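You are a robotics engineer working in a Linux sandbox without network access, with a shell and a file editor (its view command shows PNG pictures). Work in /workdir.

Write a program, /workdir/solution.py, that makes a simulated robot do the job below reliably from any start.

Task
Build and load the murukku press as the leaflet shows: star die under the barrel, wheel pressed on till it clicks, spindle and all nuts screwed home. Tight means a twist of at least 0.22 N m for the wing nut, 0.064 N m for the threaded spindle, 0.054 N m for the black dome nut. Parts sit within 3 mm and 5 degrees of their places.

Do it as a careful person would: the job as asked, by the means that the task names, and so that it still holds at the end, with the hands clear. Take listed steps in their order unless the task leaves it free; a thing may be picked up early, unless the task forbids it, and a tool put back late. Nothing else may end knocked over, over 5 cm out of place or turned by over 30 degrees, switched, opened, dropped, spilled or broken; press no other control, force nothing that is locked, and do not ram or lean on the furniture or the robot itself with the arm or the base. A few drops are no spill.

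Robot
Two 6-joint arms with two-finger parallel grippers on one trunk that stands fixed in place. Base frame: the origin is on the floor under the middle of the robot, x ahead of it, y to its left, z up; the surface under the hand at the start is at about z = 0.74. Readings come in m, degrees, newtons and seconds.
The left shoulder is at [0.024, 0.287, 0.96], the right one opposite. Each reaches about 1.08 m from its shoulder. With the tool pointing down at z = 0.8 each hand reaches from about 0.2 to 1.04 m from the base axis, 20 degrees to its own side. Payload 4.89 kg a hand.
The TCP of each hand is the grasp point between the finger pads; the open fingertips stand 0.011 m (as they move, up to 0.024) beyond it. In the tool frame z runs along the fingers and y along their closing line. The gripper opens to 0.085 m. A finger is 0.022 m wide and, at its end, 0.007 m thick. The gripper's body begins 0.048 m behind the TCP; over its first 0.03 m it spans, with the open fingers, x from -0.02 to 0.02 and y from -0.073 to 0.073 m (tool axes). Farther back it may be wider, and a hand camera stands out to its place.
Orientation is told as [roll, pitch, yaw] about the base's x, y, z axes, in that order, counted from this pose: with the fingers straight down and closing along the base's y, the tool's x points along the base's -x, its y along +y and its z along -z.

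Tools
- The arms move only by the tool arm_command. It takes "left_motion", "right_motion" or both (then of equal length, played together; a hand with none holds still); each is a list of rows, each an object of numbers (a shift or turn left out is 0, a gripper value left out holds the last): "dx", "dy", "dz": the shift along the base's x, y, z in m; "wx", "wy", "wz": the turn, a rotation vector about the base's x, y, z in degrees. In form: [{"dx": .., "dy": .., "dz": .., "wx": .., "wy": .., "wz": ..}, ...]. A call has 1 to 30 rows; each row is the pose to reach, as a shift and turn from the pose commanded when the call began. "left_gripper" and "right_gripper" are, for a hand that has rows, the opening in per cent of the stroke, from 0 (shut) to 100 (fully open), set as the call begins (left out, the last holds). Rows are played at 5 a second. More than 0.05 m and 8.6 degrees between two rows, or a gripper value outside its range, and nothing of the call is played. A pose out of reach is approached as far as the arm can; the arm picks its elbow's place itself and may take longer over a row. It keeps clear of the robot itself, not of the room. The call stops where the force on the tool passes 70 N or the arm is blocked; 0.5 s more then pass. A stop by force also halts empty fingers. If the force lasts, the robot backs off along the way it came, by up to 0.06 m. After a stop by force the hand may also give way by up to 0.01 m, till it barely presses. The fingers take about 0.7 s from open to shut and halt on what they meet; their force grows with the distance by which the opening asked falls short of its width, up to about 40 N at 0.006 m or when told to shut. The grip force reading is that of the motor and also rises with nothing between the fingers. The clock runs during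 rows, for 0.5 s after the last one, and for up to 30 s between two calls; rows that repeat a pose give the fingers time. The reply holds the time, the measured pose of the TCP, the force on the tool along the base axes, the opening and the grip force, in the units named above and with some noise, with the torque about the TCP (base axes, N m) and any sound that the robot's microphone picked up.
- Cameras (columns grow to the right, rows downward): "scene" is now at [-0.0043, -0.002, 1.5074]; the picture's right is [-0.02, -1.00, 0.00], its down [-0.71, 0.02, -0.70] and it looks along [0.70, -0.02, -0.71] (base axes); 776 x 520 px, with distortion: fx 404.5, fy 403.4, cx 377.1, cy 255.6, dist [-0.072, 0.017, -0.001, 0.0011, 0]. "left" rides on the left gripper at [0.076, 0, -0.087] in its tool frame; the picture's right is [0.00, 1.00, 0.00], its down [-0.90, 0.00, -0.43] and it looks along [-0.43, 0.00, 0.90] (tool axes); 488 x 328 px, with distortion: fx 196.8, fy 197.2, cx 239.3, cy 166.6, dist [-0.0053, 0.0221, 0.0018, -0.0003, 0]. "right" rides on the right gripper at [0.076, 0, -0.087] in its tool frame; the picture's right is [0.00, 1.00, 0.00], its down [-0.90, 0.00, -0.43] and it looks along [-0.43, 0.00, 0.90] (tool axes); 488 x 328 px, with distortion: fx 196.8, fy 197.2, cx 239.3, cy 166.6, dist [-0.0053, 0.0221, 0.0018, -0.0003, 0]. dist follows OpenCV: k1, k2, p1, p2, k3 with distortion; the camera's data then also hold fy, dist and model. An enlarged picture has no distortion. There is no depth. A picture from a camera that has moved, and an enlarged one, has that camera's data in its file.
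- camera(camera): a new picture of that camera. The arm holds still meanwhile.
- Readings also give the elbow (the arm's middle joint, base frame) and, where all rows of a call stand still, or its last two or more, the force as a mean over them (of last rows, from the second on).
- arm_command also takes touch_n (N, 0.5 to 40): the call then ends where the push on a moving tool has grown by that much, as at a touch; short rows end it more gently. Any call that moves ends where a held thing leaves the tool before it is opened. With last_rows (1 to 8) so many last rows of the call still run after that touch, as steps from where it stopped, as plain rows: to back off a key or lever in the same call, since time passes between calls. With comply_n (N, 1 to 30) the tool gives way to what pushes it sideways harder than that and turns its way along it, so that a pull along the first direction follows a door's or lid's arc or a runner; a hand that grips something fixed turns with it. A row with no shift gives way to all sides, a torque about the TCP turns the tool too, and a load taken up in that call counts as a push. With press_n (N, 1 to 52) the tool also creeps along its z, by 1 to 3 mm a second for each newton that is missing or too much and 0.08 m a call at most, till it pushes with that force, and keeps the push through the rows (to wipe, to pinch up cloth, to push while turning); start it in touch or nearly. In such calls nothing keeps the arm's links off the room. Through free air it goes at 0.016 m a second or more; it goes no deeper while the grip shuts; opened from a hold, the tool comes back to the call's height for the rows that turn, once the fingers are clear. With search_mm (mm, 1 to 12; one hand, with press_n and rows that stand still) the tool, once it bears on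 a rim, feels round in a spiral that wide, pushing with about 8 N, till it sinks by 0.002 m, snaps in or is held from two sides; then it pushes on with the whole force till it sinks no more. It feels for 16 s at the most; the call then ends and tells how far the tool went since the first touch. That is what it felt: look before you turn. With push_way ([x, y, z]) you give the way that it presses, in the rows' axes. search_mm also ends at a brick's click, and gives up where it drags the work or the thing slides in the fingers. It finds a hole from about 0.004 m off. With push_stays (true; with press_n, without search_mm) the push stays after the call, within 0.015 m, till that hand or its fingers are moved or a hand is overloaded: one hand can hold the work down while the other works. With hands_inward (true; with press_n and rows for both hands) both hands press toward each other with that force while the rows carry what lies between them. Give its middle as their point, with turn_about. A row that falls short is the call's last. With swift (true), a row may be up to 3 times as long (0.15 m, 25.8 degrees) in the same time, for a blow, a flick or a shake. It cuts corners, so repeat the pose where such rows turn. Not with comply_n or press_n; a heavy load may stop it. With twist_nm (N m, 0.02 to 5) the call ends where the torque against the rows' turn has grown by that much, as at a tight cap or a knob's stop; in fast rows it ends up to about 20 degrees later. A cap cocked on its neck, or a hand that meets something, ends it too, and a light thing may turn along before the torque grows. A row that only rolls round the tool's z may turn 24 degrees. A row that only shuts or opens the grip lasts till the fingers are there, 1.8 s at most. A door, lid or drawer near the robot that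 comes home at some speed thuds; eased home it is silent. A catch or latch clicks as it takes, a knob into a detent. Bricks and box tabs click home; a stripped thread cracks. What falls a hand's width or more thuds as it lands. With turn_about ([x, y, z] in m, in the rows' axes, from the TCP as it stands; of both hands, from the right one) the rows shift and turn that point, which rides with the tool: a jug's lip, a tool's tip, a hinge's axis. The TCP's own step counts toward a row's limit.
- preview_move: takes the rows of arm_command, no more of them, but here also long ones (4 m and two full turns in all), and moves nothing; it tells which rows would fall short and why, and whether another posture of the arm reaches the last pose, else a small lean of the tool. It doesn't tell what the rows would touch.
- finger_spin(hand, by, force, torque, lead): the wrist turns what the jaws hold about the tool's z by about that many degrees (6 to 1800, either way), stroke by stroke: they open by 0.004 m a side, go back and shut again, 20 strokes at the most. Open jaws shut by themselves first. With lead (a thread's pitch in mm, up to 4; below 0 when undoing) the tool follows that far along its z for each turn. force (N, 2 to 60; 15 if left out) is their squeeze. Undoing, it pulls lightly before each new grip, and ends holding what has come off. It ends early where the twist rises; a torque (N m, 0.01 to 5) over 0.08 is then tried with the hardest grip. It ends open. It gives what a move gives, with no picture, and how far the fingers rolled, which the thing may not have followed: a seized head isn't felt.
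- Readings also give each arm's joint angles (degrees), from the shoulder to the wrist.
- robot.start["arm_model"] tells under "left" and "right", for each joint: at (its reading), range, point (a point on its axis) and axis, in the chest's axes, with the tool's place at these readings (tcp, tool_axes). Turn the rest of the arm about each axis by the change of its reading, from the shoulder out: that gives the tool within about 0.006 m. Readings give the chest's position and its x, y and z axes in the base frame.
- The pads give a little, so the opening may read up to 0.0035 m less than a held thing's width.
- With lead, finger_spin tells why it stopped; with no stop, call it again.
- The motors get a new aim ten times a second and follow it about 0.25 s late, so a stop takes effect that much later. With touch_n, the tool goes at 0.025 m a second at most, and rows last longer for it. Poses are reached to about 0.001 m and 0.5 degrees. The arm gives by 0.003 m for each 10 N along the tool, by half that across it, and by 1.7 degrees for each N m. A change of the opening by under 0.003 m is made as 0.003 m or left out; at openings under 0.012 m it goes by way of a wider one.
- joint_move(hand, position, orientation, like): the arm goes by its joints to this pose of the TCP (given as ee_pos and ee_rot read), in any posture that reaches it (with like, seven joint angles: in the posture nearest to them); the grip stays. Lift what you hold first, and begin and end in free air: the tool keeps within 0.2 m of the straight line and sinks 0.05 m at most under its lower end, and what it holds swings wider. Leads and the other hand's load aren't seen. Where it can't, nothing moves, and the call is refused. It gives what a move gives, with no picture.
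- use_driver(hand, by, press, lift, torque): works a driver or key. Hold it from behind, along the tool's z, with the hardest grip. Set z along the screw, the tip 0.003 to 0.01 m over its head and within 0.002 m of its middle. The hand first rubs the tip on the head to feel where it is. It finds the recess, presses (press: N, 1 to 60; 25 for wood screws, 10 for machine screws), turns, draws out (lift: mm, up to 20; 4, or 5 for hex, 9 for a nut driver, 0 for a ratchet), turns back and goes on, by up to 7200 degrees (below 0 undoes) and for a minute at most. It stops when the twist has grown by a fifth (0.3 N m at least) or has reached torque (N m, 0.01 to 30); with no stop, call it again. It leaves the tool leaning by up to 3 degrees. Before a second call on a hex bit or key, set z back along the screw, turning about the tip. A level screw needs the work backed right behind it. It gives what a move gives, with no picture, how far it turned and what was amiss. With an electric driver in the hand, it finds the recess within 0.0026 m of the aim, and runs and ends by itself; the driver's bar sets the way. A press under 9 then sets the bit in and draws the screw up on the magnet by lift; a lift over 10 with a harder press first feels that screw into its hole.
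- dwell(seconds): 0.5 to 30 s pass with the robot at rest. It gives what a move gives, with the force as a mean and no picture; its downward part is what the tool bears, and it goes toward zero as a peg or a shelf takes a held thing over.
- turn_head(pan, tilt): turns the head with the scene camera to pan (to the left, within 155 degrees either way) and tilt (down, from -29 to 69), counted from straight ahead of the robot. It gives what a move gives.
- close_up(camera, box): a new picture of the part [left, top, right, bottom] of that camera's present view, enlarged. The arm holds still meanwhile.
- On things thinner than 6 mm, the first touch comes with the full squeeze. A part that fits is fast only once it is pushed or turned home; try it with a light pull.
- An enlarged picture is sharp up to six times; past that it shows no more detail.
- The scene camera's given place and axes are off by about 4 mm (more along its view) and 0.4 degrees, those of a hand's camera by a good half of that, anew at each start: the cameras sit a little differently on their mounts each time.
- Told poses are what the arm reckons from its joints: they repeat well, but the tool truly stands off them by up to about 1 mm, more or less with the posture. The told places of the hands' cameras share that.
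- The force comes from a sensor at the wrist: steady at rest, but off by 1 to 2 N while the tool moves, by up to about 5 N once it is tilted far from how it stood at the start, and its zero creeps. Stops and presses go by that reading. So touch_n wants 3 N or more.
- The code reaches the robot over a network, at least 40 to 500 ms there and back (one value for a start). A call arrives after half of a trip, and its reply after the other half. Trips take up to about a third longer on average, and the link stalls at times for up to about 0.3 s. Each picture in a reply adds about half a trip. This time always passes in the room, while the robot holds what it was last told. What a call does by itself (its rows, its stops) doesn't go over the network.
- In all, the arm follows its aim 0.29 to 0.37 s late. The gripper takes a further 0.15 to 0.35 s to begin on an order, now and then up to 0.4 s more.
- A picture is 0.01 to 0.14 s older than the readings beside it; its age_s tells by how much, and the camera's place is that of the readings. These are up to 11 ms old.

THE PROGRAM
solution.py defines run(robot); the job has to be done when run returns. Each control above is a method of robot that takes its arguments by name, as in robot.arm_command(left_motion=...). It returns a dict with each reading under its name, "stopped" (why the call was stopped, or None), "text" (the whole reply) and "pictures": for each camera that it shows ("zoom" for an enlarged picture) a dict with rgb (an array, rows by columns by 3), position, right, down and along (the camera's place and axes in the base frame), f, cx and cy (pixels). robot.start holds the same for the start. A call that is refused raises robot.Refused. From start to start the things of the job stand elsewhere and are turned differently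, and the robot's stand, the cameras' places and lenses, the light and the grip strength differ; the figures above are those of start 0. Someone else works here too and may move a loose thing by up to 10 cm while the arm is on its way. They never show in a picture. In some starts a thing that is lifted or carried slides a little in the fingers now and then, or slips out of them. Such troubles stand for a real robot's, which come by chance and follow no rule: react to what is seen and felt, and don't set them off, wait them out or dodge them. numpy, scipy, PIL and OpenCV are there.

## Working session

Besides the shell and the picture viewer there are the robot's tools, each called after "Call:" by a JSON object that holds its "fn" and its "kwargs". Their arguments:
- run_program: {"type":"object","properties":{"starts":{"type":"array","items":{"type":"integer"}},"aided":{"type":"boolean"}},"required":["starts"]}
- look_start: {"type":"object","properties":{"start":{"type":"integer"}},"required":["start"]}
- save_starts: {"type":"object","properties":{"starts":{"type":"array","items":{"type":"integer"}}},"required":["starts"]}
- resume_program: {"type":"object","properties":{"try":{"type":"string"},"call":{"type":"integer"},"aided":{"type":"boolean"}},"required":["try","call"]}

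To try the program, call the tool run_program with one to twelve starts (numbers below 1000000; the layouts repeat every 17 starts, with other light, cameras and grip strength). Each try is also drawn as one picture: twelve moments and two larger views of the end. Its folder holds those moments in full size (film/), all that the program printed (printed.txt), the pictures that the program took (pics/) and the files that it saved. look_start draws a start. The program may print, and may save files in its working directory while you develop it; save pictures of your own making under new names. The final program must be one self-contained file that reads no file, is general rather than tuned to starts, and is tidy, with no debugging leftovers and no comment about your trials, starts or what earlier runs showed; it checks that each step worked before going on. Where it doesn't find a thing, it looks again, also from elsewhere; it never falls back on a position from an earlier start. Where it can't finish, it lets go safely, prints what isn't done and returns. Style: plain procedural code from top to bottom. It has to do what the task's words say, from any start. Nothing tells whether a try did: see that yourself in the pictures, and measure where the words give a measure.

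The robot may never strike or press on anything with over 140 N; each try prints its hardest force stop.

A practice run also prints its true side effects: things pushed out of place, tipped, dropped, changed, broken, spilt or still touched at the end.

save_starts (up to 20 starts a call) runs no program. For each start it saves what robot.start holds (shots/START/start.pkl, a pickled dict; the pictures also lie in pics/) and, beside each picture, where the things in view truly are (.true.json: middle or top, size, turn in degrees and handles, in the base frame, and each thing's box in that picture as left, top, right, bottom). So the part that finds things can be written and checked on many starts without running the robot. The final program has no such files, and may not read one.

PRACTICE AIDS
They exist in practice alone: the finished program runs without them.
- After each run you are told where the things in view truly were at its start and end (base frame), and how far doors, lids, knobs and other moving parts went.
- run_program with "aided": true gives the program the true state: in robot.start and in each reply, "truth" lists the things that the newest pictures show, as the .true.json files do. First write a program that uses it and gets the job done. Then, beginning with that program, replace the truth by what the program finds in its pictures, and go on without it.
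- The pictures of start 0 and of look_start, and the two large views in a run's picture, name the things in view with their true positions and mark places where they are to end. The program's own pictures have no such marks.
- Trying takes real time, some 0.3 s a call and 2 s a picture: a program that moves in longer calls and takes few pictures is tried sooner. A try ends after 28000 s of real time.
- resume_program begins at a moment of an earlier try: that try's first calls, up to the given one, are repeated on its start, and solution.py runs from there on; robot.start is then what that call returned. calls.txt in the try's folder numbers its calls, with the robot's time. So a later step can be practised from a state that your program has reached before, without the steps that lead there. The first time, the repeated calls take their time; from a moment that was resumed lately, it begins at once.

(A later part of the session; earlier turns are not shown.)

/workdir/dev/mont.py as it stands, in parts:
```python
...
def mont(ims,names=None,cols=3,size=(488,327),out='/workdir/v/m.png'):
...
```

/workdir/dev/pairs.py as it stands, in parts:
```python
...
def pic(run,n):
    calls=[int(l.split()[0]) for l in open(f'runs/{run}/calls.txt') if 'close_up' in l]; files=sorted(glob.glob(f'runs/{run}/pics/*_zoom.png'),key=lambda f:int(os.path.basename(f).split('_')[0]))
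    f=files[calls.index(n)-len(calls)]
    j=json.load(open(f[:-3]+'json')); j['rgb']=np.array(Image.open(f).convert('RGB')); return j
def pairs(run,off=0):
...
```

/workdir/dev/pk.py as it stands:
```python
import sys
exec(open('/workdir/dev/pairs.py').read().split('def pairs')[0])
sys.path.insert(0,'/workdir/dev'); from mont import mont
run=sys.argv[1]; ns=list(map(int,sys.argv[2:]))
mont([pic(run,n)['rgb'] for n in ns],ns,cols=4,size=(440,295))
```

```bash
cd /workdir; cat > dev/cl <<'E'
#!/bin/bash
sed -n "$2,$3p" runs/$1/calls.txt | awk '{printf "%s:%s:%s  ", $1,$2,substr($4,1,3)}'; echo
E
chmod +x dev/cl; dev/cl 059_start74 280 401; dev/cl 059_start71 290 455;  dev/cl 059_start84 170 342
```

```text
280:612.6:arm  281:618.7:arm  282:620.2:arm  283:622.0:arm  284:623.8:arm  285:624.0:clo  286:626.1:arm  287:626.3:clo  288:631.7:arm  289:635.8:arm  290:636.0:clo  291:637.9:arm  292:638.1:clo  293:647.5:arm  294:647.7:clo  295:651.1:arm  296:653.2:arm  297:653.5:clo  298:655.6:arm  299:659.6:arm  300:659.9:clo  301:662.8:arm  302:664.9:arm  303:666.9:arm  304:669.6:arm  305:671.5:arm  306:675.4:arm  307:675.7:clo  308:677.7:arm  309:677.9:clo  310:683.5:arm  311:687.9:arm  312:688.1:clo  313:689.9:arm  314:690.1:clo  315:694.9:arm  316:695.1:clo  317:698.6:arm  318:701.8:arm  319:703.5:arm  320:703.8:clo  321:706.1:arm  322:709.7:arm  323:709.9:clo  324:713.0:arm  325:715.0:arm  326:716.5:arm  327:718.3:arm  328:720.7:arm  329:720.9:clo  330:722.7:arm  331:723.0:clo  332:724.5:arm  333:724.7:clo  334:726.5:arm  335:726.8:clo  336:734.8:arm  337:739.8:arm  338:740.0:clo  339:743.5:arm  340:746.5:arm  341:748.2:arm  342:750.3:arm  343:752.2:arm  344:755.1:arm  345:755.3:clo  346:757.3:arm  347:757.5:clo  348:762.0:arm  349:762.3:clo  350:765.7:arm  351:768.4:arm  352:770.3:arm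  353:772.4:arm  354:774.3:arm  355:776.6:arm  356:776.9:clo  357:779.0:arm  358:779.3:clo  359:784.5:arm  360:784.7:clo  361:788.1:arm  362:791.1:arm  363:792.8:arm  364:794.7:arm  365:796.5:arm  366:800.5:arm  367:800.7:clo  368:802.7:arm  369:802.9:clo  370:806.4:arm  371:806.6:clo  372:810.0:arm  373:812.7:arm  374:814.4:arm  375:816.2:arm  376:818.1:arm  377:820.2:arm  378:820.5:clo  379:822.5:arm  380:822.8:clo  381:829.9:arm  382:834.8:arm  383:835.0:clo  384:838.4:arm  385:841.0:arm  386:842.8:arm  387:845.1:arm  388:846.9:arm  389:850.3:arm  390:850.5:clo  391:852.5:arm  392:852.8:clo  393:859.7:arm  394:859.9:clo  395:863.3:arm  396:866.6:arm  397:868.1:arm  398:870.1:arm  399:872.0:arm  400:873.2:arm  401:878.4:arm  
290:634.0:arm  291:638.1:arm  292:638.1:clo  293:640.0:arm  294:640.1:clo  295:644.7:arm  296:648.3:arm  297:648.4:clo  298:650.3:arm  299:650.4:clo  300:653.3:arm  301:653.4:clo  302:656.6:arm  303:659.8:arm  304:661.4:arm  305:661.5:clo  306:663.7:arm  307:667.3:arm  308:667.4:clo  309:670.2:arm  310:672.3:arm  311:674.1:arm  312:675.9:arm  313:677.6:arm  314:677.7:clo  315:679.5:arm  316:679.6:clo  317:683.0:arm  318:683.1:clo  319:684.7:arm  320:684.8:clo  321:687.9:arm  322:688.0:clo  323:691.2:arm  324:694.4:arm  325:695.9:arm  326:696.0:clo  327:698.2:arm  328:700.6:arm  329:700.7:clo  330:703.6:arm  331:705.5:arm  332:707.6:arm  333:709.3:arm  334:711.0:arm  335:711.1:clo  336:712.7:arm  337:712.8:clo  338:714.1:arm  339:714.2:clo  340:715.9:arm  341:716.0:clo  342:720.4:arm  343:720.5:clo  344:723.8:arm  345:726.6:arm  346:728.2:arm  347:728.3:clo  348:730.5:arm  349:731.6:arm  350:731.7:clo  351:733.6:arm  352:735.0:arm  353:736.7:arm  354:738.4:arm  355:738.5:clo  356:740.1:arm  357:740.2:clo  358:741.5:arm  359:741.6:clo  360:743.3:arm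  361:743.4:clo  362:755.8:arm  363:758.1:arm  364:758.2:clo  365:758.4:clo  366:760.8:arm  367:760.9:clo  368:761.0:clo  369:764.9:arm  370:767.2:arm  371:767.3:clo  372:767.5:clo  373:769.9:arm  374:770.0:clo  375:770.1:clo  376:784.9:arm  377:784.9:clo  378:786.6:arm  379:786.6:clo  380:798.1:arm  381:802.8:arm  382:802.8:clo  383:805.4:arm  384:805.5:clo  385:810.4:arm  386:815.0:arm  387:815.1:clo  388:817.6:arm  389:817.6:clo  390:822.9:arm  391:826.9:arm  392:827.0:clo  393:829.2:arm  394:829.3:clo  395:838.2:arm  396:838.3:clo  397:840.1:arm  398:840.2:clo  399:849.1:arm  400:849.2:clo  401:851.1:arm  402:851.2:clo  403:884.5:arm  404:884.6:clo  405:884.8:clo  406:887.4:arm  407:887.5:clo  408:887.6:clo  409:891.5:arm  410:893.9:arm  411:894.0:clo  412:894.1:clo  413:896.5:arm  414:896.6:clo  415:896.8:clo  416:912.0:arm  417:912.1:clo  418:913.7:arm  419:913.8:clo  420:922.2:arm  421:922.3:clo  422:923.9:arm  423:924.0:clo  424:936.7:arm  425:936.8:clo  426:941.9:arm  427:942.0:clo  428:943.6:arm  429:943.7:clo  430:955.8:arm  431:955.9:clo  432:959.1:arm  433:960.3:arm  434:961.7:arm  435:963.3:arm  436:964.9:arm  437:966.6:arm  438:971.5:arm  439:971.5:clo  440:973.2:arm  441:973.3:clo  442:982.0:arm  443:982.1:clo  444:984.0:arm  445:984.0:clo  446:996.3:arm  447:996.4:clo  448:999.5:arm  449:999.6:clo  450:1001.4:arm  451:1001.5:clo  452:1013.9:arm  453:1014.0:clo  454:1015.2:arm  455:1019.0:arm  
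170:403.6:arm  171:407.2:arm  172:407.4:clo  173:409.7:arm  174:409.9:clo  175:413.1:arm  176:413.3:clo  177:415.1:arm  178:415.4:clo  179:422.5:arm  180:422.7:clo  181:426.2:arm  182:428.4:arm  183:429.6:dwe  184:430.9:dwe  185:432.1:dwe  186:433.4:dwe  187:434.6:dwe  188:435.8:dwe  189:437.0:dwe  190:438.5:arm  191:440.4:arm  192:442.2:arm  193:442.4:clo  194:444.3:arm  195:444.5:clo  196:451.5:arm  197:451.8:clo  198:455.2:arm  199:457.6:arm  200:458.9:dwe  201:460.2:dwe  202:461.4:dwe  203:462.6:dwe  204:463.9:dwe  205:465.1:dwe  206:466.3:dwe  207:467.8:arm  208:469.7:arm  209:473.7:arm  210:473.9:clo  211:475.8:arm  212:476.0:clo  213:483.2:arm  214:483.5:clo  215:486.9:arm  216:489.2:arm  217:490.4:dwe  218:491.6:dwe  219:492.9:dwe  220:494.1:dwe  221:495.4:dwe  222:496.6:dwe  223:497.8:dwe  224:499.3:arm  225:501.2:arm  226:503.0:arm  227:503.2:clo  228:505.1:arm  229:505.3:clo  230:513.1:arm  231:513.3:clo  232:516.8:arm  233:518.3:arm  234:519.5:dwe  235:520.7:dwe  236:521.9:dwe  237:523.2:dwe  238:524.4:dwe  239:525.6:dwe  240:526.9:dwe  241:528.2:dwe  242:529.4:dwe  243:530.6:dwe  244:531.9:dwe  245:533.2:dwe  246:534.4:dwe  247:534.6:clo  248:536.8:arm  249:538.0:dwe  250:539.3:dwe  251:540.5:dwe  252:541.7:dwe  253:543.0:dwe  254:544.2:dwe  255:551.6:arm  256:558.5:arm  257:560.4:arm  258:560.6:clo  259:563.7:arm  260:565.8:arm  261:567.5:arm  262:569.0:arm  263:570.9:arm  264:572.7:arm  265:572.9:clo  266:574.9:arm  267:575.2:clo  268:576.8:arm  269:577.0:clo  270:579.0:arm  271:579.2:clo  272:594.9:arm  273:595.1:clo  274:595.5:clo  275:598.1:arm  276:598.4:clo  277:598.8:clo  278:603.0:arm  279:606.3:arm  280:606.6:clo  281:606.9:clo  282:609.5:arm  283:609.8:clo  284:610.1:clo  285:628.5:arm  286:633.9:arm  287:634.1:clo  288:636.3:arm  289:636.6:clo  290:642.4:arm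  291:647.8:arm  292:648.1:clo  293:650.3:arm  294:650.5:clo  295:652.9:arm  296:653.2:clo  297:655.3:arm  298:655.5:clo  299:670.8:arm  300:671.1:clo  301:673.1:arm  302:673.3:clo  303:688.4:arm  304:688.6:clo  305:690.9:arm  306:691.1:clo  307:708.6:arm  308:712.2:arm  309:712.4:clo  310:712.7:clo  311:715.2:arm  312:715.4:clo  313:715.7:clo  314:718.3:arm  315:718.5:clo  316:718.9:clo  317:723.6:arm  318:727.1:arm  319:727.3:clo  320:727.7:clo  321:730.1:arm  322:730.3:clo  323:730.6:clo  324:733.2:arm  325:733.5:clo  326:733.8:clo  327:761.0:arm  328:764.2:arm  329:764.4:clo  330:764.8:clo  331:767.4:arm  332:767.6:clo  333:768.0:clo  334:772.5:arm  335:775.6:arm  336:775.9:clo  337:776.2:clo  338:778.8:arm  339:779.0:clo  340:779.3:clo  341:789.1:arm  342:793.5:arm  
```

```bash
cd /workdir && python3 - <<'E'
exec(open('/workdir/dev/pairs.py').read().split('def pairs')[0])
L_=[('059_start74',n) for n in (316,320,323,329,331,333,335,338,345,347,360,383)]+[('059_start71',n) for n in (301,305,308,314,316,318,320,322,326,329,335,337,339,343,350,355)]
mont([pic(r,n)['rgb'] for r,n in L_],[r[-2:]+':'+str(n) for r,n in L_],cols=5,size=(380,255))
E
```

```text
(no output)
```

View /workdir/v/m.png

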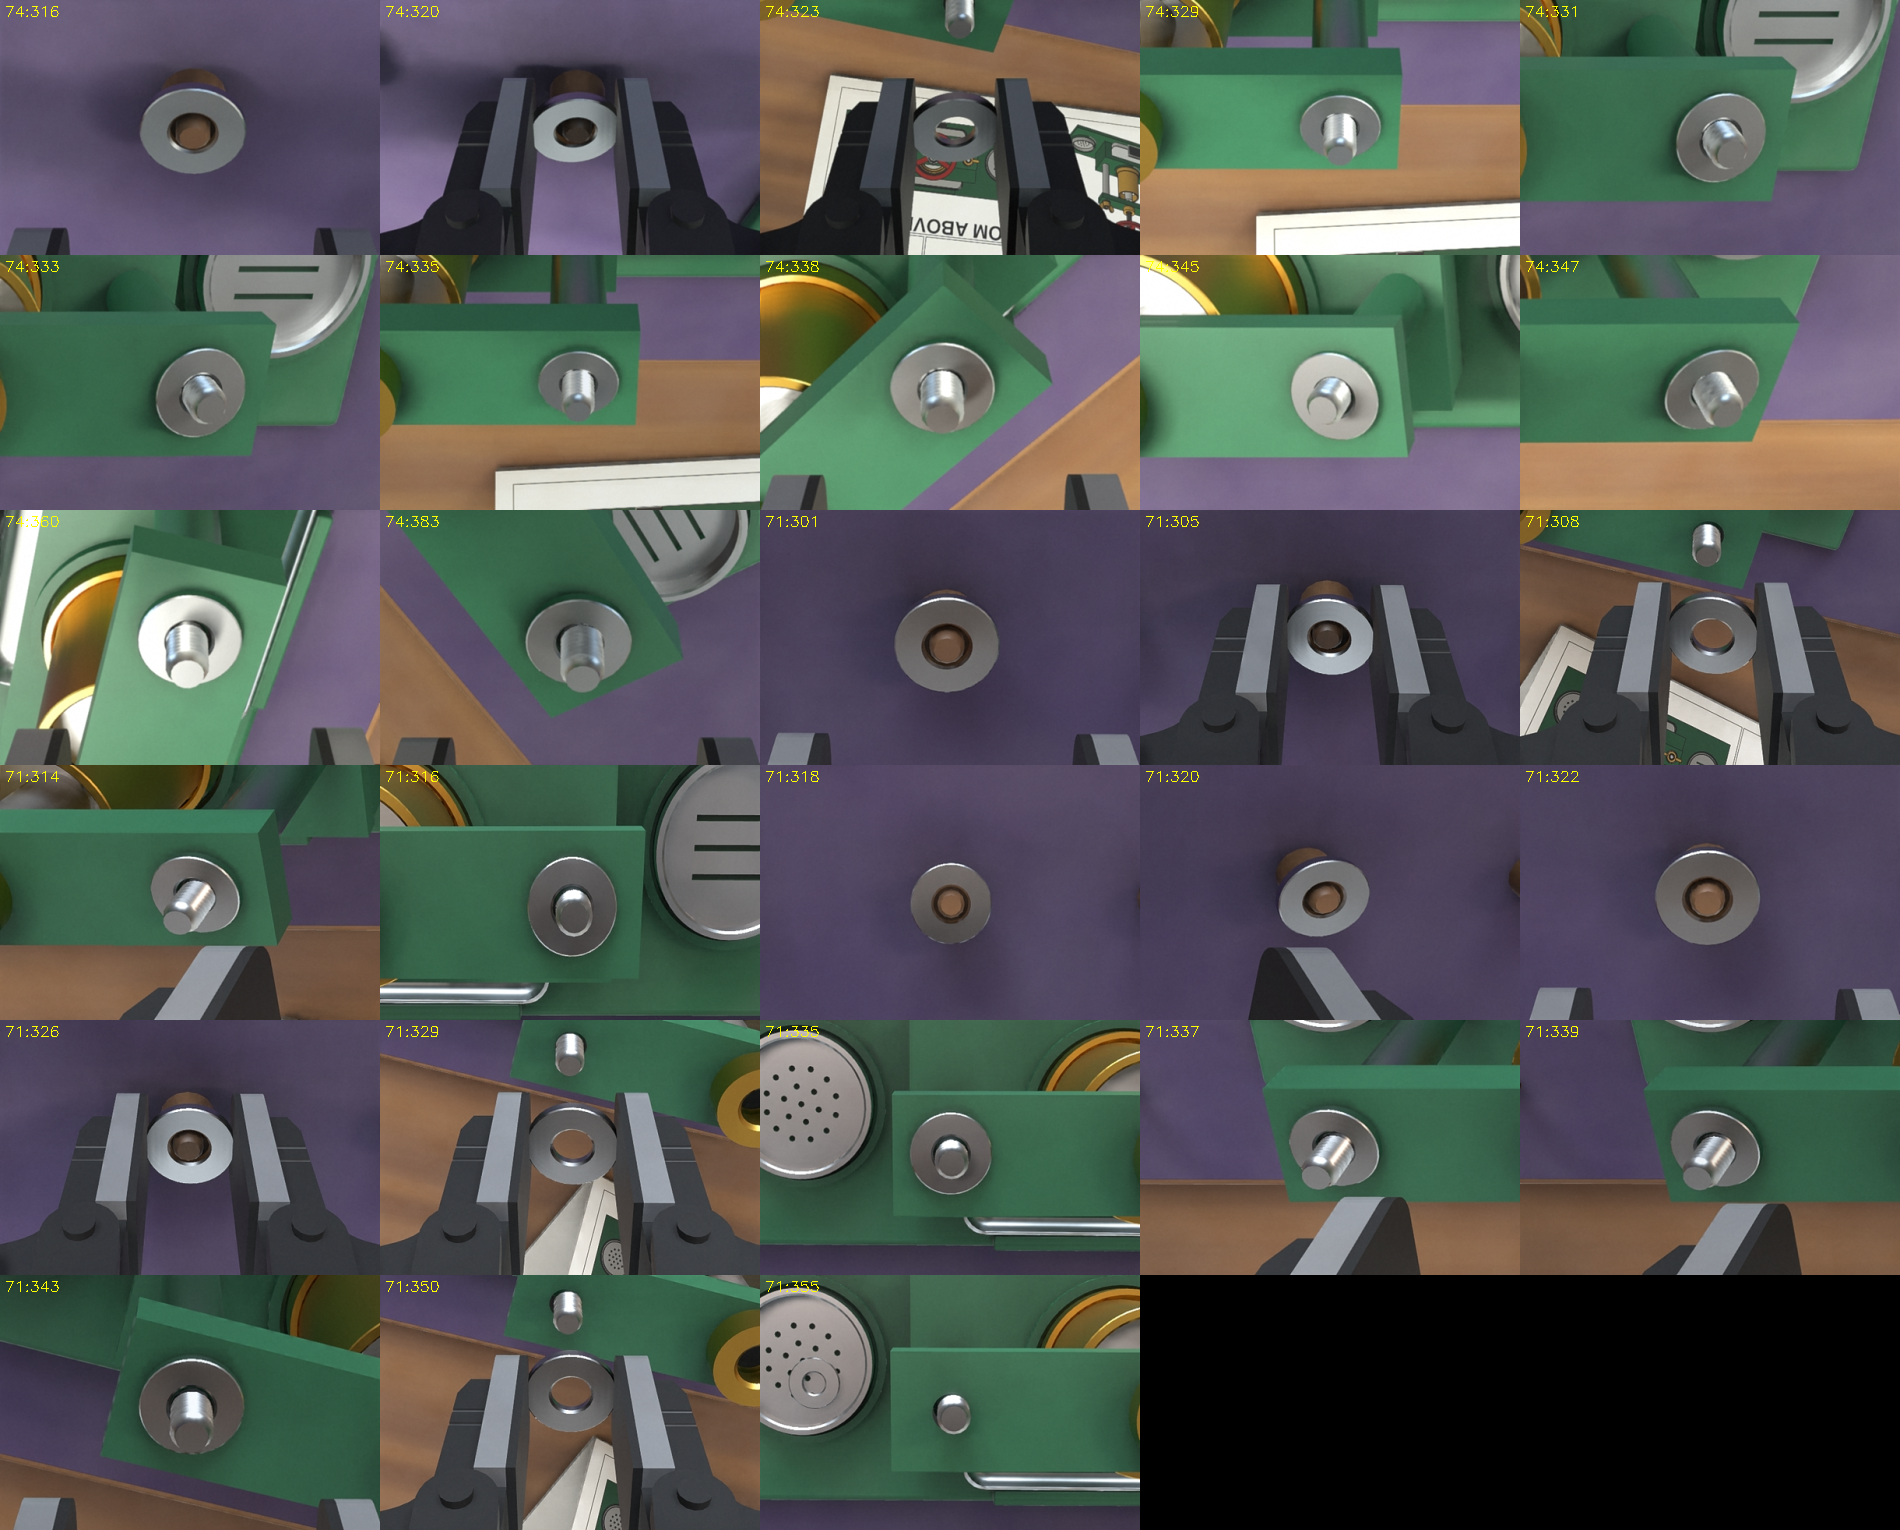

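```bash
cd /workdir && for n in washer sleeve bridge piston barrel dough "star die" "steel die" "catch pan"; do echo "== $n"; grep -h "seated? $n" runs/04[3-9]*/log.txt runs/03[23]*/log.txt runs/05*/log.txt | sed 's/.*share //; s/colour//; s/brass//; s/[][]/ /g' | python3 -c "
import sys,numpy as np
a=np.array([[float(x) for x in l.split()] for l in sys.stdin if len(l.split())==7]); print(len(a))
for nm,v in (('share',a[:,0]),('xy',np.hypot(a[:,3],a[:,4])),('z',a[:,5]),('tilt',a[:,6])): print(' ',nm,np.percentile(v,[0,10,50,90,100]).round(2))
"; done; diff dev/src_049/h_handle.py src/h_handle.py | grep -n -A30 "seated" | head -50
```

```text
== washer
51
  share [0.5  0.65 0.73 0.79 0.82]
  xy [0.09 0.26 0.63 1.06 2.18]
  z [-1.42 -0.94 -0.26  0.49  0.73]
  tilt [0.2 0.4 1.2 1.9 2.6]
== sleeve
54
  share [0.52 0.61 0.68 0.76 0.78]
  xy [0.14 0.25 0.65 1.1  1.46]
  z [-2.13 -1.45 -0.83  0.01  0.51]
  tilt [0.   0.1  0.2  0.47 0.7 ]
== bridge
26
  share [0.66 0.68 0.73 0.78 0.8 ]
  xy [0.12 0.25 0.56 0.82 0.96]
  z [-1.38 -1.13 -0.53  0.09  0.29]
  tilt [0.1  0.1  0.3  0.55 0.7 ]
== piston
28
  share [0.53 0.63 0.71 0.74 0.78]
  xy [0.09 0.23 0.46 0.88 1.22]
  z [-1.17 -0.7  -0.29  0.21  1.4 ]
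  tilt [0.  0.1 0.3 0.7 0.8]
== barrel
29
  share [0.61 0.68 0.74 0.78 0.85]
  xy [0.16 0.35 0.56 1.   1.25]
  z [-0.94 -0.84 -0.49 -0.06  0.25]
  tilt [0.   0.18 0.3  0.62 0.9 ]
== dough
28
  share [0.5  0.66 0.82 0.89 0.91]
  xy [0.2  0.4  1.09 2.16 3.18]
  z [-2.89 -2.21 -0.92  0.28  1.43]
  tilt [0.1  0.2  0.55 2.06 3.2 ]
== star die
29
  share [0.52 0.64 0.72 0.78 0.8 ]
  xy [0.05 0.34 0.6  1.07 1.63]
  z [-1.85 -0.58 -0.1   0.36  0.94]
  tilt [0.1 0.1 0.3 0.8 2. ]
== steel die
60
  share [0.28 0.66 0.73 0.77 0.79]
  xy [0.08 0.38 0.64 1.17 2.16]
  z [-4.46 -0.43  0.22  0.67  1.19]
  tilt [0.1 0.1 0.2 0.4 1.9]
== catch pan
29
  share [0.57 0.6  0.64 0.71 0.74]
  xy [0.13 0.41 0.98 1.4  1.78]
  z [-5.18 -3.35 -1.6  -0.31 -0.02]
  tilt [0.   0.18 0.7  1.38 2.6 ]
```

```bash
cd /workdir && for f in runs/0[3-5]*/log.txt; do awk -v f=$f '/===== /{cur=$3} /plan (dough|left|right)/{p=$0} /gripper/ && (cur=="dough"|| p~/dough/) && / w 3[0-9]\./ {print f, substr($0,1,12), $0}' $f | sed 's/> arm.*{/{/; s/\[[^]]*\] \[[^]]*\] F.*\] w/ w/' | cut -c1-120; done | grep "'gripper': 4[0-3]" | head -90; grep -h -i "dwell" runs/055*/log.txt | head -40
```

```text
runs/043_start17/log.txt [183|462s]   [183|462s]    {'gripper': 40.848}  w 30.5 14.6 
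runs/043_start17/log.txt [202|512s]   [202|512s]    {'gripper': 40.848}  w 34.5 1.5 
runs/043_start21/log.txt [53|139s]    [53|139s]    {'gripper': 40.848}  w 34.8 2.1 
runs/043_start21/log.txt [207|510s]   [207|510s]    {'gripper': 40.848}  w 34.0 3.1 
runs/043_start29/log.txt [154|370s]   [154|370s]    {'gripper': 40.848}  w 34.8 2.2 
runs/043_start29/log.txt [179|424s]   [179|424s]    {'gripper': 40.848}  w 34.4 2.4 
runs/043_start30/log.txt [174|404s]   [174|404s]    {'gripper': 40.848}  w 34.8 1.4 
runs/043_start31/log.txt [182|439s]   [182|439s]    {'gripper': 40.848}  w 35.2 1.8 
runs/043_start32/log.txt [172|422s]   [172|422s]    {'gripper': 40.848}  w 35.2 2.0 
runs/044_start25/log.txt [181|433s]   [181|433s]    {'gripper': 40.848}  w 35.5 2.0 
runs/044_start33/log.txt [244|656s]   [244|656s]    {'gripper': 40.848}  w 35.2 1.8 
runs/044_start38/log.txt [53|138s]    [53|138s]    {'gripper': 40.848}  w 34.9 2.3 
runs/044_start38/log.txt [245|680s]   [245|680s]    {'gripper': 40.848}  w 34.0 2.6 
runs/044_start47/log.txt [185|481s]   [185|481s]    {'gripper': 40.848}  w 35.2 2.3 
runs/044_start47/log.txt [209|535s]   [209|535s]    {'gripper': 40.848}  w 34.1 0.0 stopped in row 1 (left hand): the he
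runs/044_start47/log.txt [219|560s]   [219|560s]    {'gripper': 40.848}  w 34.8 0.9 
runs/044_start47/log.txt [235|592s]   [235|592s]    {'gripper': 40.848}  w 34.8 0.3 
runs/044_start47/log.txt [245|635s]   [245|635s]    {'gripper': 40.848}  w 34.8 1.3 
runs/044_start48/log.txt [177|514s]   [177|514s]    {'gripper': 40.848}  w 35.2 0.0 stopped in row 1 (right hand): the h
runs/044_start48/log.txt [188|549s]   [188|549s]    {'gripper': 40.848}  w 34.8 1.6 
runs/044_start52/log.txt [53|131s]    [53|131s]    {'gripper': 40.848}  w 33.5 2.8 
runs/044_start52/log.txt [194|457s]   [194|457s]    {'gripper': 40.848}  w 34.8 1.8 
runs/049_start53/log.txt [155|370s]   [155|370s]    {'gripper': 42.299}  w 34.8 2.4 
runs/049_start53/log.txt [177|423s]   [177|423s]    {'gripper': 42.299}  w 34.8 2.0 
runs/049_start54/log.txt [214|587s]   [214|587s]    {'gripper': 42.299}  w 36.4 0.1 stopped in row 1 (left hand): the he
runs/049_start54/log.txt [282|723s]   [282|723s]    {'gripper': 42.299}  w 36.7 1.0 
runs/049_start55/log.txt [53|120s]    [53|120s]    {'gripper': 42.299}  w 39.6 0.0 
runs/049_start55/log.txt [74|174s]    [74|174s]    {'gripper': 42.299}  w 36.4 1.0 stopped in row 1 (left hand): the hel
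runs/049_start55/log.txt [234|514s]   [234|514s]    {'gripper': 42.299}  w 36.4 0.6 
runs/049_start55/log.txt [281|614s]   [281|614s]    {'gripper': 42.299}  w 30.0 12.6 
runs/049_start55/log.txt [292|662s]   [292|662s]    {'gripper': 42.299}  w 36.4 0.6 
runs/049_start56/log.txt [157|324s]   [157|324s]    {'gripper': 42.299}  w 36.3 0.1 stopped in row 1 (left hand): the he
runs/049_start57/log.txt [155|372s]   [155|372s]    {'gripper': 42.299}  w 36.0 2.3 
runs/049_start58/log.txt [183|409s]   [183|409s]    {'gripper': 42.299}  w 36.3 1.4 stopped in row 1 (left hand): the he
runs/049_start60/log.txt [160|424s]   [160|424s]    {'gripper': 42.299}  w 36.5 1.1 
runs/049_start64/log.txt [200|431s]   [200|431s]    {'gripper': 42.299}  w 35.7 2.4 
runs/049_start65/log.txt [176|415s]   [176|415s]    {'gripper': 42.299}  w 34.5 2.5 
runs/049_start67/log.txt [155|333s]   [155|333s]    {'gripper': 42.299}  w 36.3 1.5 
runs/055_start55/log.txt [234|509s]   [234|509s]    {'gripper': 42.299}  w 36.0 0.6 
runs/055_start55/log.txt [252|541s]   [252|541s]    {'gripper': 42.299}  w 37.2 4.4 stopped in row 1 (left hand): the he
```

```bash
cd /workdir && dev/cl 059_start84 120 172; dev/cl 059_start86 41 130; grep -n dwell runs/059_start86/calls.txt | awk -F: '{printf "%s ",$1}'; echo;  grep -n dwell runs/059_start100/calls.txt | awk -F: '{printf "%s ",$1}'; python3 dev/pk.py 059_start84 176 178 180 193 195 197 210 212 214 227 229 231 247 258 265 267
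```

```text
120:277.3:arm  121:280.6:arm  122:280.9:clo  123:281.2:clo  124:284.0:arm  125:284.2:clo  126:284.6:clo  127:288.8:arm  128:292.2:arm  129:292.4:clo  130:292.8:clo  131:295.4:arm  132:295.7:clo  133:296.0:clo  134:319.3:arm  135:319.5:clo  136:321.5:arm  137:321.8:clo  138:335.3:arm  139:339.8:arm  140:340.1:clo  141:343.5:arm  142:345.9:arm  143:346.1:clo  144:348.3:arm  145:352.1:arm  146:352.4:clo  147:355.3:arm  148:357.2:arm  149:358.7:arm  150:360.6:arm  151:364.8:arm  152:365.2:clo  153:367.9:arm  154:368.1:clo  155:372.2:arm  156:372.4:clo  157:374.3:arm  158:374.5:clo  159:380.8:arm  160:381.0:clo  161:384.5:arm  162:386.8:arm  163:387.1:clo  164:389.3:arm  165:394.5:arm  166:394.8:clo  167:397.7:arm  168:399.8:arm  169:401.7:arm  170:403.6:arm  171:407.2:arm  172:407.4:clo  
41:90.0:arm  42:90.0:clo  43:91.6:arm  44:91.7:clo  45:98.3:arm  46:98.4:clo  47:100.0:arm  48:100.1:clo  49:107.7:arm  50:112.7:arm  51:112.8:clo  52:116.0:arm  53:118.8:arm  54:119.9:dwe  55:121.0:dwe  56:122.0:dwe  57:123.1:dwe  58:124.2:dwe  59:125.2:dwe  60:126.3:dwe  61:127.7:arm  62:129.4:arm  63:134.6:arm  64:137.8:arm  65:137.9:clo  66:139.5:arm  67:139.6:clo  68:146.1:arm  69:146.2:clo  70:147.8:arm  71:147.9:clo  72:153.1:arm  73:153.2:clo  74:156.4:arm  75:158.6:arm  76:159.7:dwe  77:160.7:dwe  78:161.8:dwe  79:162.9:dwe  80:164.0:dwe  81:165.0:dwe  82:166.1:dwe  83:166.2:clo  84:168.2:arm  85:173.3:arm  86:176.2:arm  87:177.9:arm  88:179.7:arm  89:183.7:arm  90:183.8:clo  91:185.4:arm  92:185.4:clo  93:192.3:arm  94:192.4:clo  95:195.6:arm  96:196.9:arm  97:197.0:clo  98:198.9:arm  99:203.6:arm  100:203.6:clo  101:208.3:arm  102:211.1:arm  103:212.3:arm  104:213.3:arm  105:214.7:arm  106:216.4:arm  107:218.4:arm  108:218.4:clo  109:220.1:arm  110:220.1:clo  111:224.5:arm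  112:224.6:clo  113:227.8:arm  114:229.1:arm  115:229.2:clo  116:231.2:arm  117:236.0:arm  118:236.1:clo  119:241.8:arm  120:243.5:arm  121:244.6:arm  122:246.3:arm  123:247.9:arm  124:249.4:arm  125:251.6:arm  126:253.9:arm  127:259.5:arm  128:259.6:clo  129:261.8:arm  130:261.9:clo  
54 55 56 57 58 59 60 76 77 78 79 80 81 82 235 236 237 238 239 240 241 252 253 254 255 256 257 258 269 270 271 272 273 274 275 293 294 295 296 297 298 299 
173 174 175 176 177 178 179 190 191 192 193 194 195 196 207 208 209 210 211 212 213 
```

View /workdir/v/m.png

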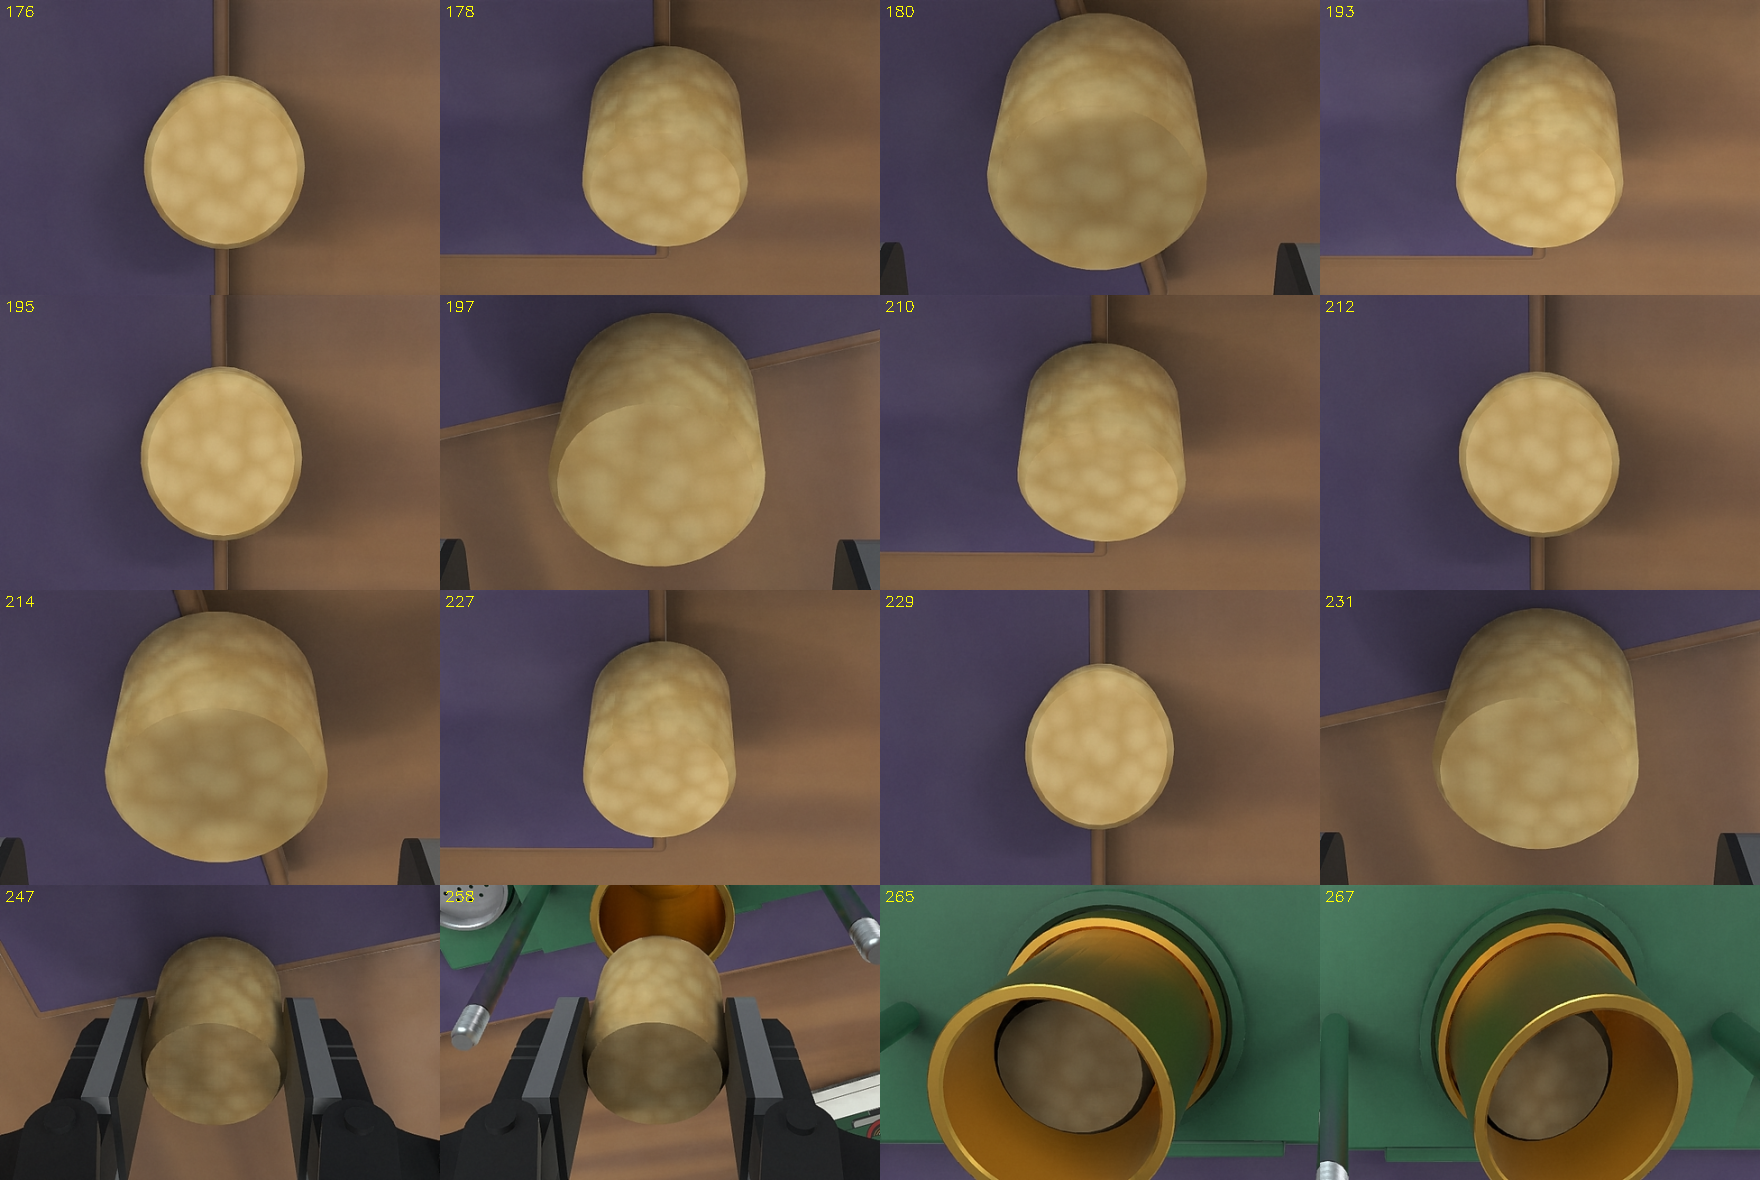

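```bash
cd /workdir && ls runs | awk -F_ '{print $1}' | uniq -c | tail -22 | tr '\n' ' '; for m in m4 m5 m6; do echo "--- $m"; cat dev/$m.py; done; cat dev/build.py
```

```text
      1 038       1 039       1 040       1 041       1 042       6 043       6 044       1 045       1 046       1 047       1 048      10 049       2 050       2 051       1 052       1 053       3 054       1 055      10 056       1 057       1 058      10 059 --- m4
W=36.3
def dev_main(cell):
    h='right'; cell.aim[h]=T0=tool_of(cell,h); rng=np.random.default_rng(int.from_bytes(os.urandom(4),'big')); U=rng.uniform
    def go(w):
        play(cell,h,[cell.aim[h]],w*MM); return width_of(cell,h)/MM,cell.now[h+'_grasp_force'],bool(cell.now['stopped'])
    for yaw in (0,60):
        out=[]
        for i in range(12):
            G=T0@turn(Z,yaw+U(-3,3))@shift(U(-1,1)*MM,U(-.8,.8)*MM,U(-1,1)*MM)
            play(cell,h,[cell.aim[h]]*3+straight(cell.aim[h],G,0.02,8),53*MM)
            w,F,s=go(W); F=np.mean([F]+[cell.robot.dwell(seconds=0.5)[h+'_grasp_force'] for _ in range(2)]); out.append(f'{w:.1f}/{F:.1f}'+'!'*s)
        print(*out)
    go(53); slide(cell,h,shift(z=0.045)@T0)
    d=[t for t in cell.things if t.name=='dough'][0]; views_of(cell,d)
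--- m5
PACE=[0.35]
_ra=rows_along
def rows_along(start,legs,pace=1.0): return _ra(start,legs,PACE[0] if pace<1 else pace)
def dev_main(cell):
    persist(cell, get_ready, tries=2); save('ready')
    thing=find(cell,'dough'); spots=free_spots(cell,thing)[:2]
    for i in range(7):
        try:
            PACE[0]=(0.35,0.35,0.35,0.6,0.6,0.99,0.99)[i]
            place=seat(moved_to(cell.base,spots[i%2]),[50*i],slack=3,tilts=[(0,15,25,0,15,0,15)[i]],way_in=[(0,0,70),(0,0,7)])
            plan=plan_move(cell,thing,[place]) or plan_move(cell,thing,[seat(place.pose,slack=3)])
            pick(cell,plan)
            travel(cell, plan.hand, shift(*plan.place.way_in[0]) @ plan.goal @ plan.grasp)
            F=mean_squeeze(cell,plan.hand)
            v=view_of_part(cell,plan.hand,SimpleNamespace(name='dough',pose=held_pose(cell)),18*MM); s=has_slid(cell,v)
            print(i,f'w {width_of(cell,plan.hand)/MM:.1f} F {F:.2f} slid {s}',end='; ')
            set_down(cell)
        except Trouble as t:
            print(i,str(t)[:70],end='; '); recover(cell); thing=find(cell,'dough')
--- m6
def dev_main(cell):
    vars(cell).setdefault("slack_grips",0)
    for name in ("dough","piston"):
        L('=====',name)
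        persist(cell, fit, name); save(name.replace(' ',''))
    print('DONE')
"build.py [main.py [state.pkl]] [keep]: with no arguments the final program"
import sys,glob,base64,zlib,re
a=[x for x in sys.argv[1:] if x!='keep']
s=''.join(open(f).read() for f in sorted(glob.glob('/workdir/src/*.py'))).rstrip()+'\n'
if a:
    st=base64.b64encode(zlib.compress(open(a[1],'rb').read())).decode() if len(a)>1 else ''
    first=int(re.search(r'state_(\d+)',a[1]).group(1)) if st else 0
    s+=f'\nKEEP={"keep" in sys.argv}\nSTATE="{st}"\nFIRST={first}\n'+open('/workdir/dev/hooks.py').read()+open(a[0]).read()
else: s=re.sub(r'(?m)^ *L\(.*\n','',s)
compile(s,'s','exec'); open('/workdir/solution.py','w').write(s); print(len(s.split('\n')),'lines')
```

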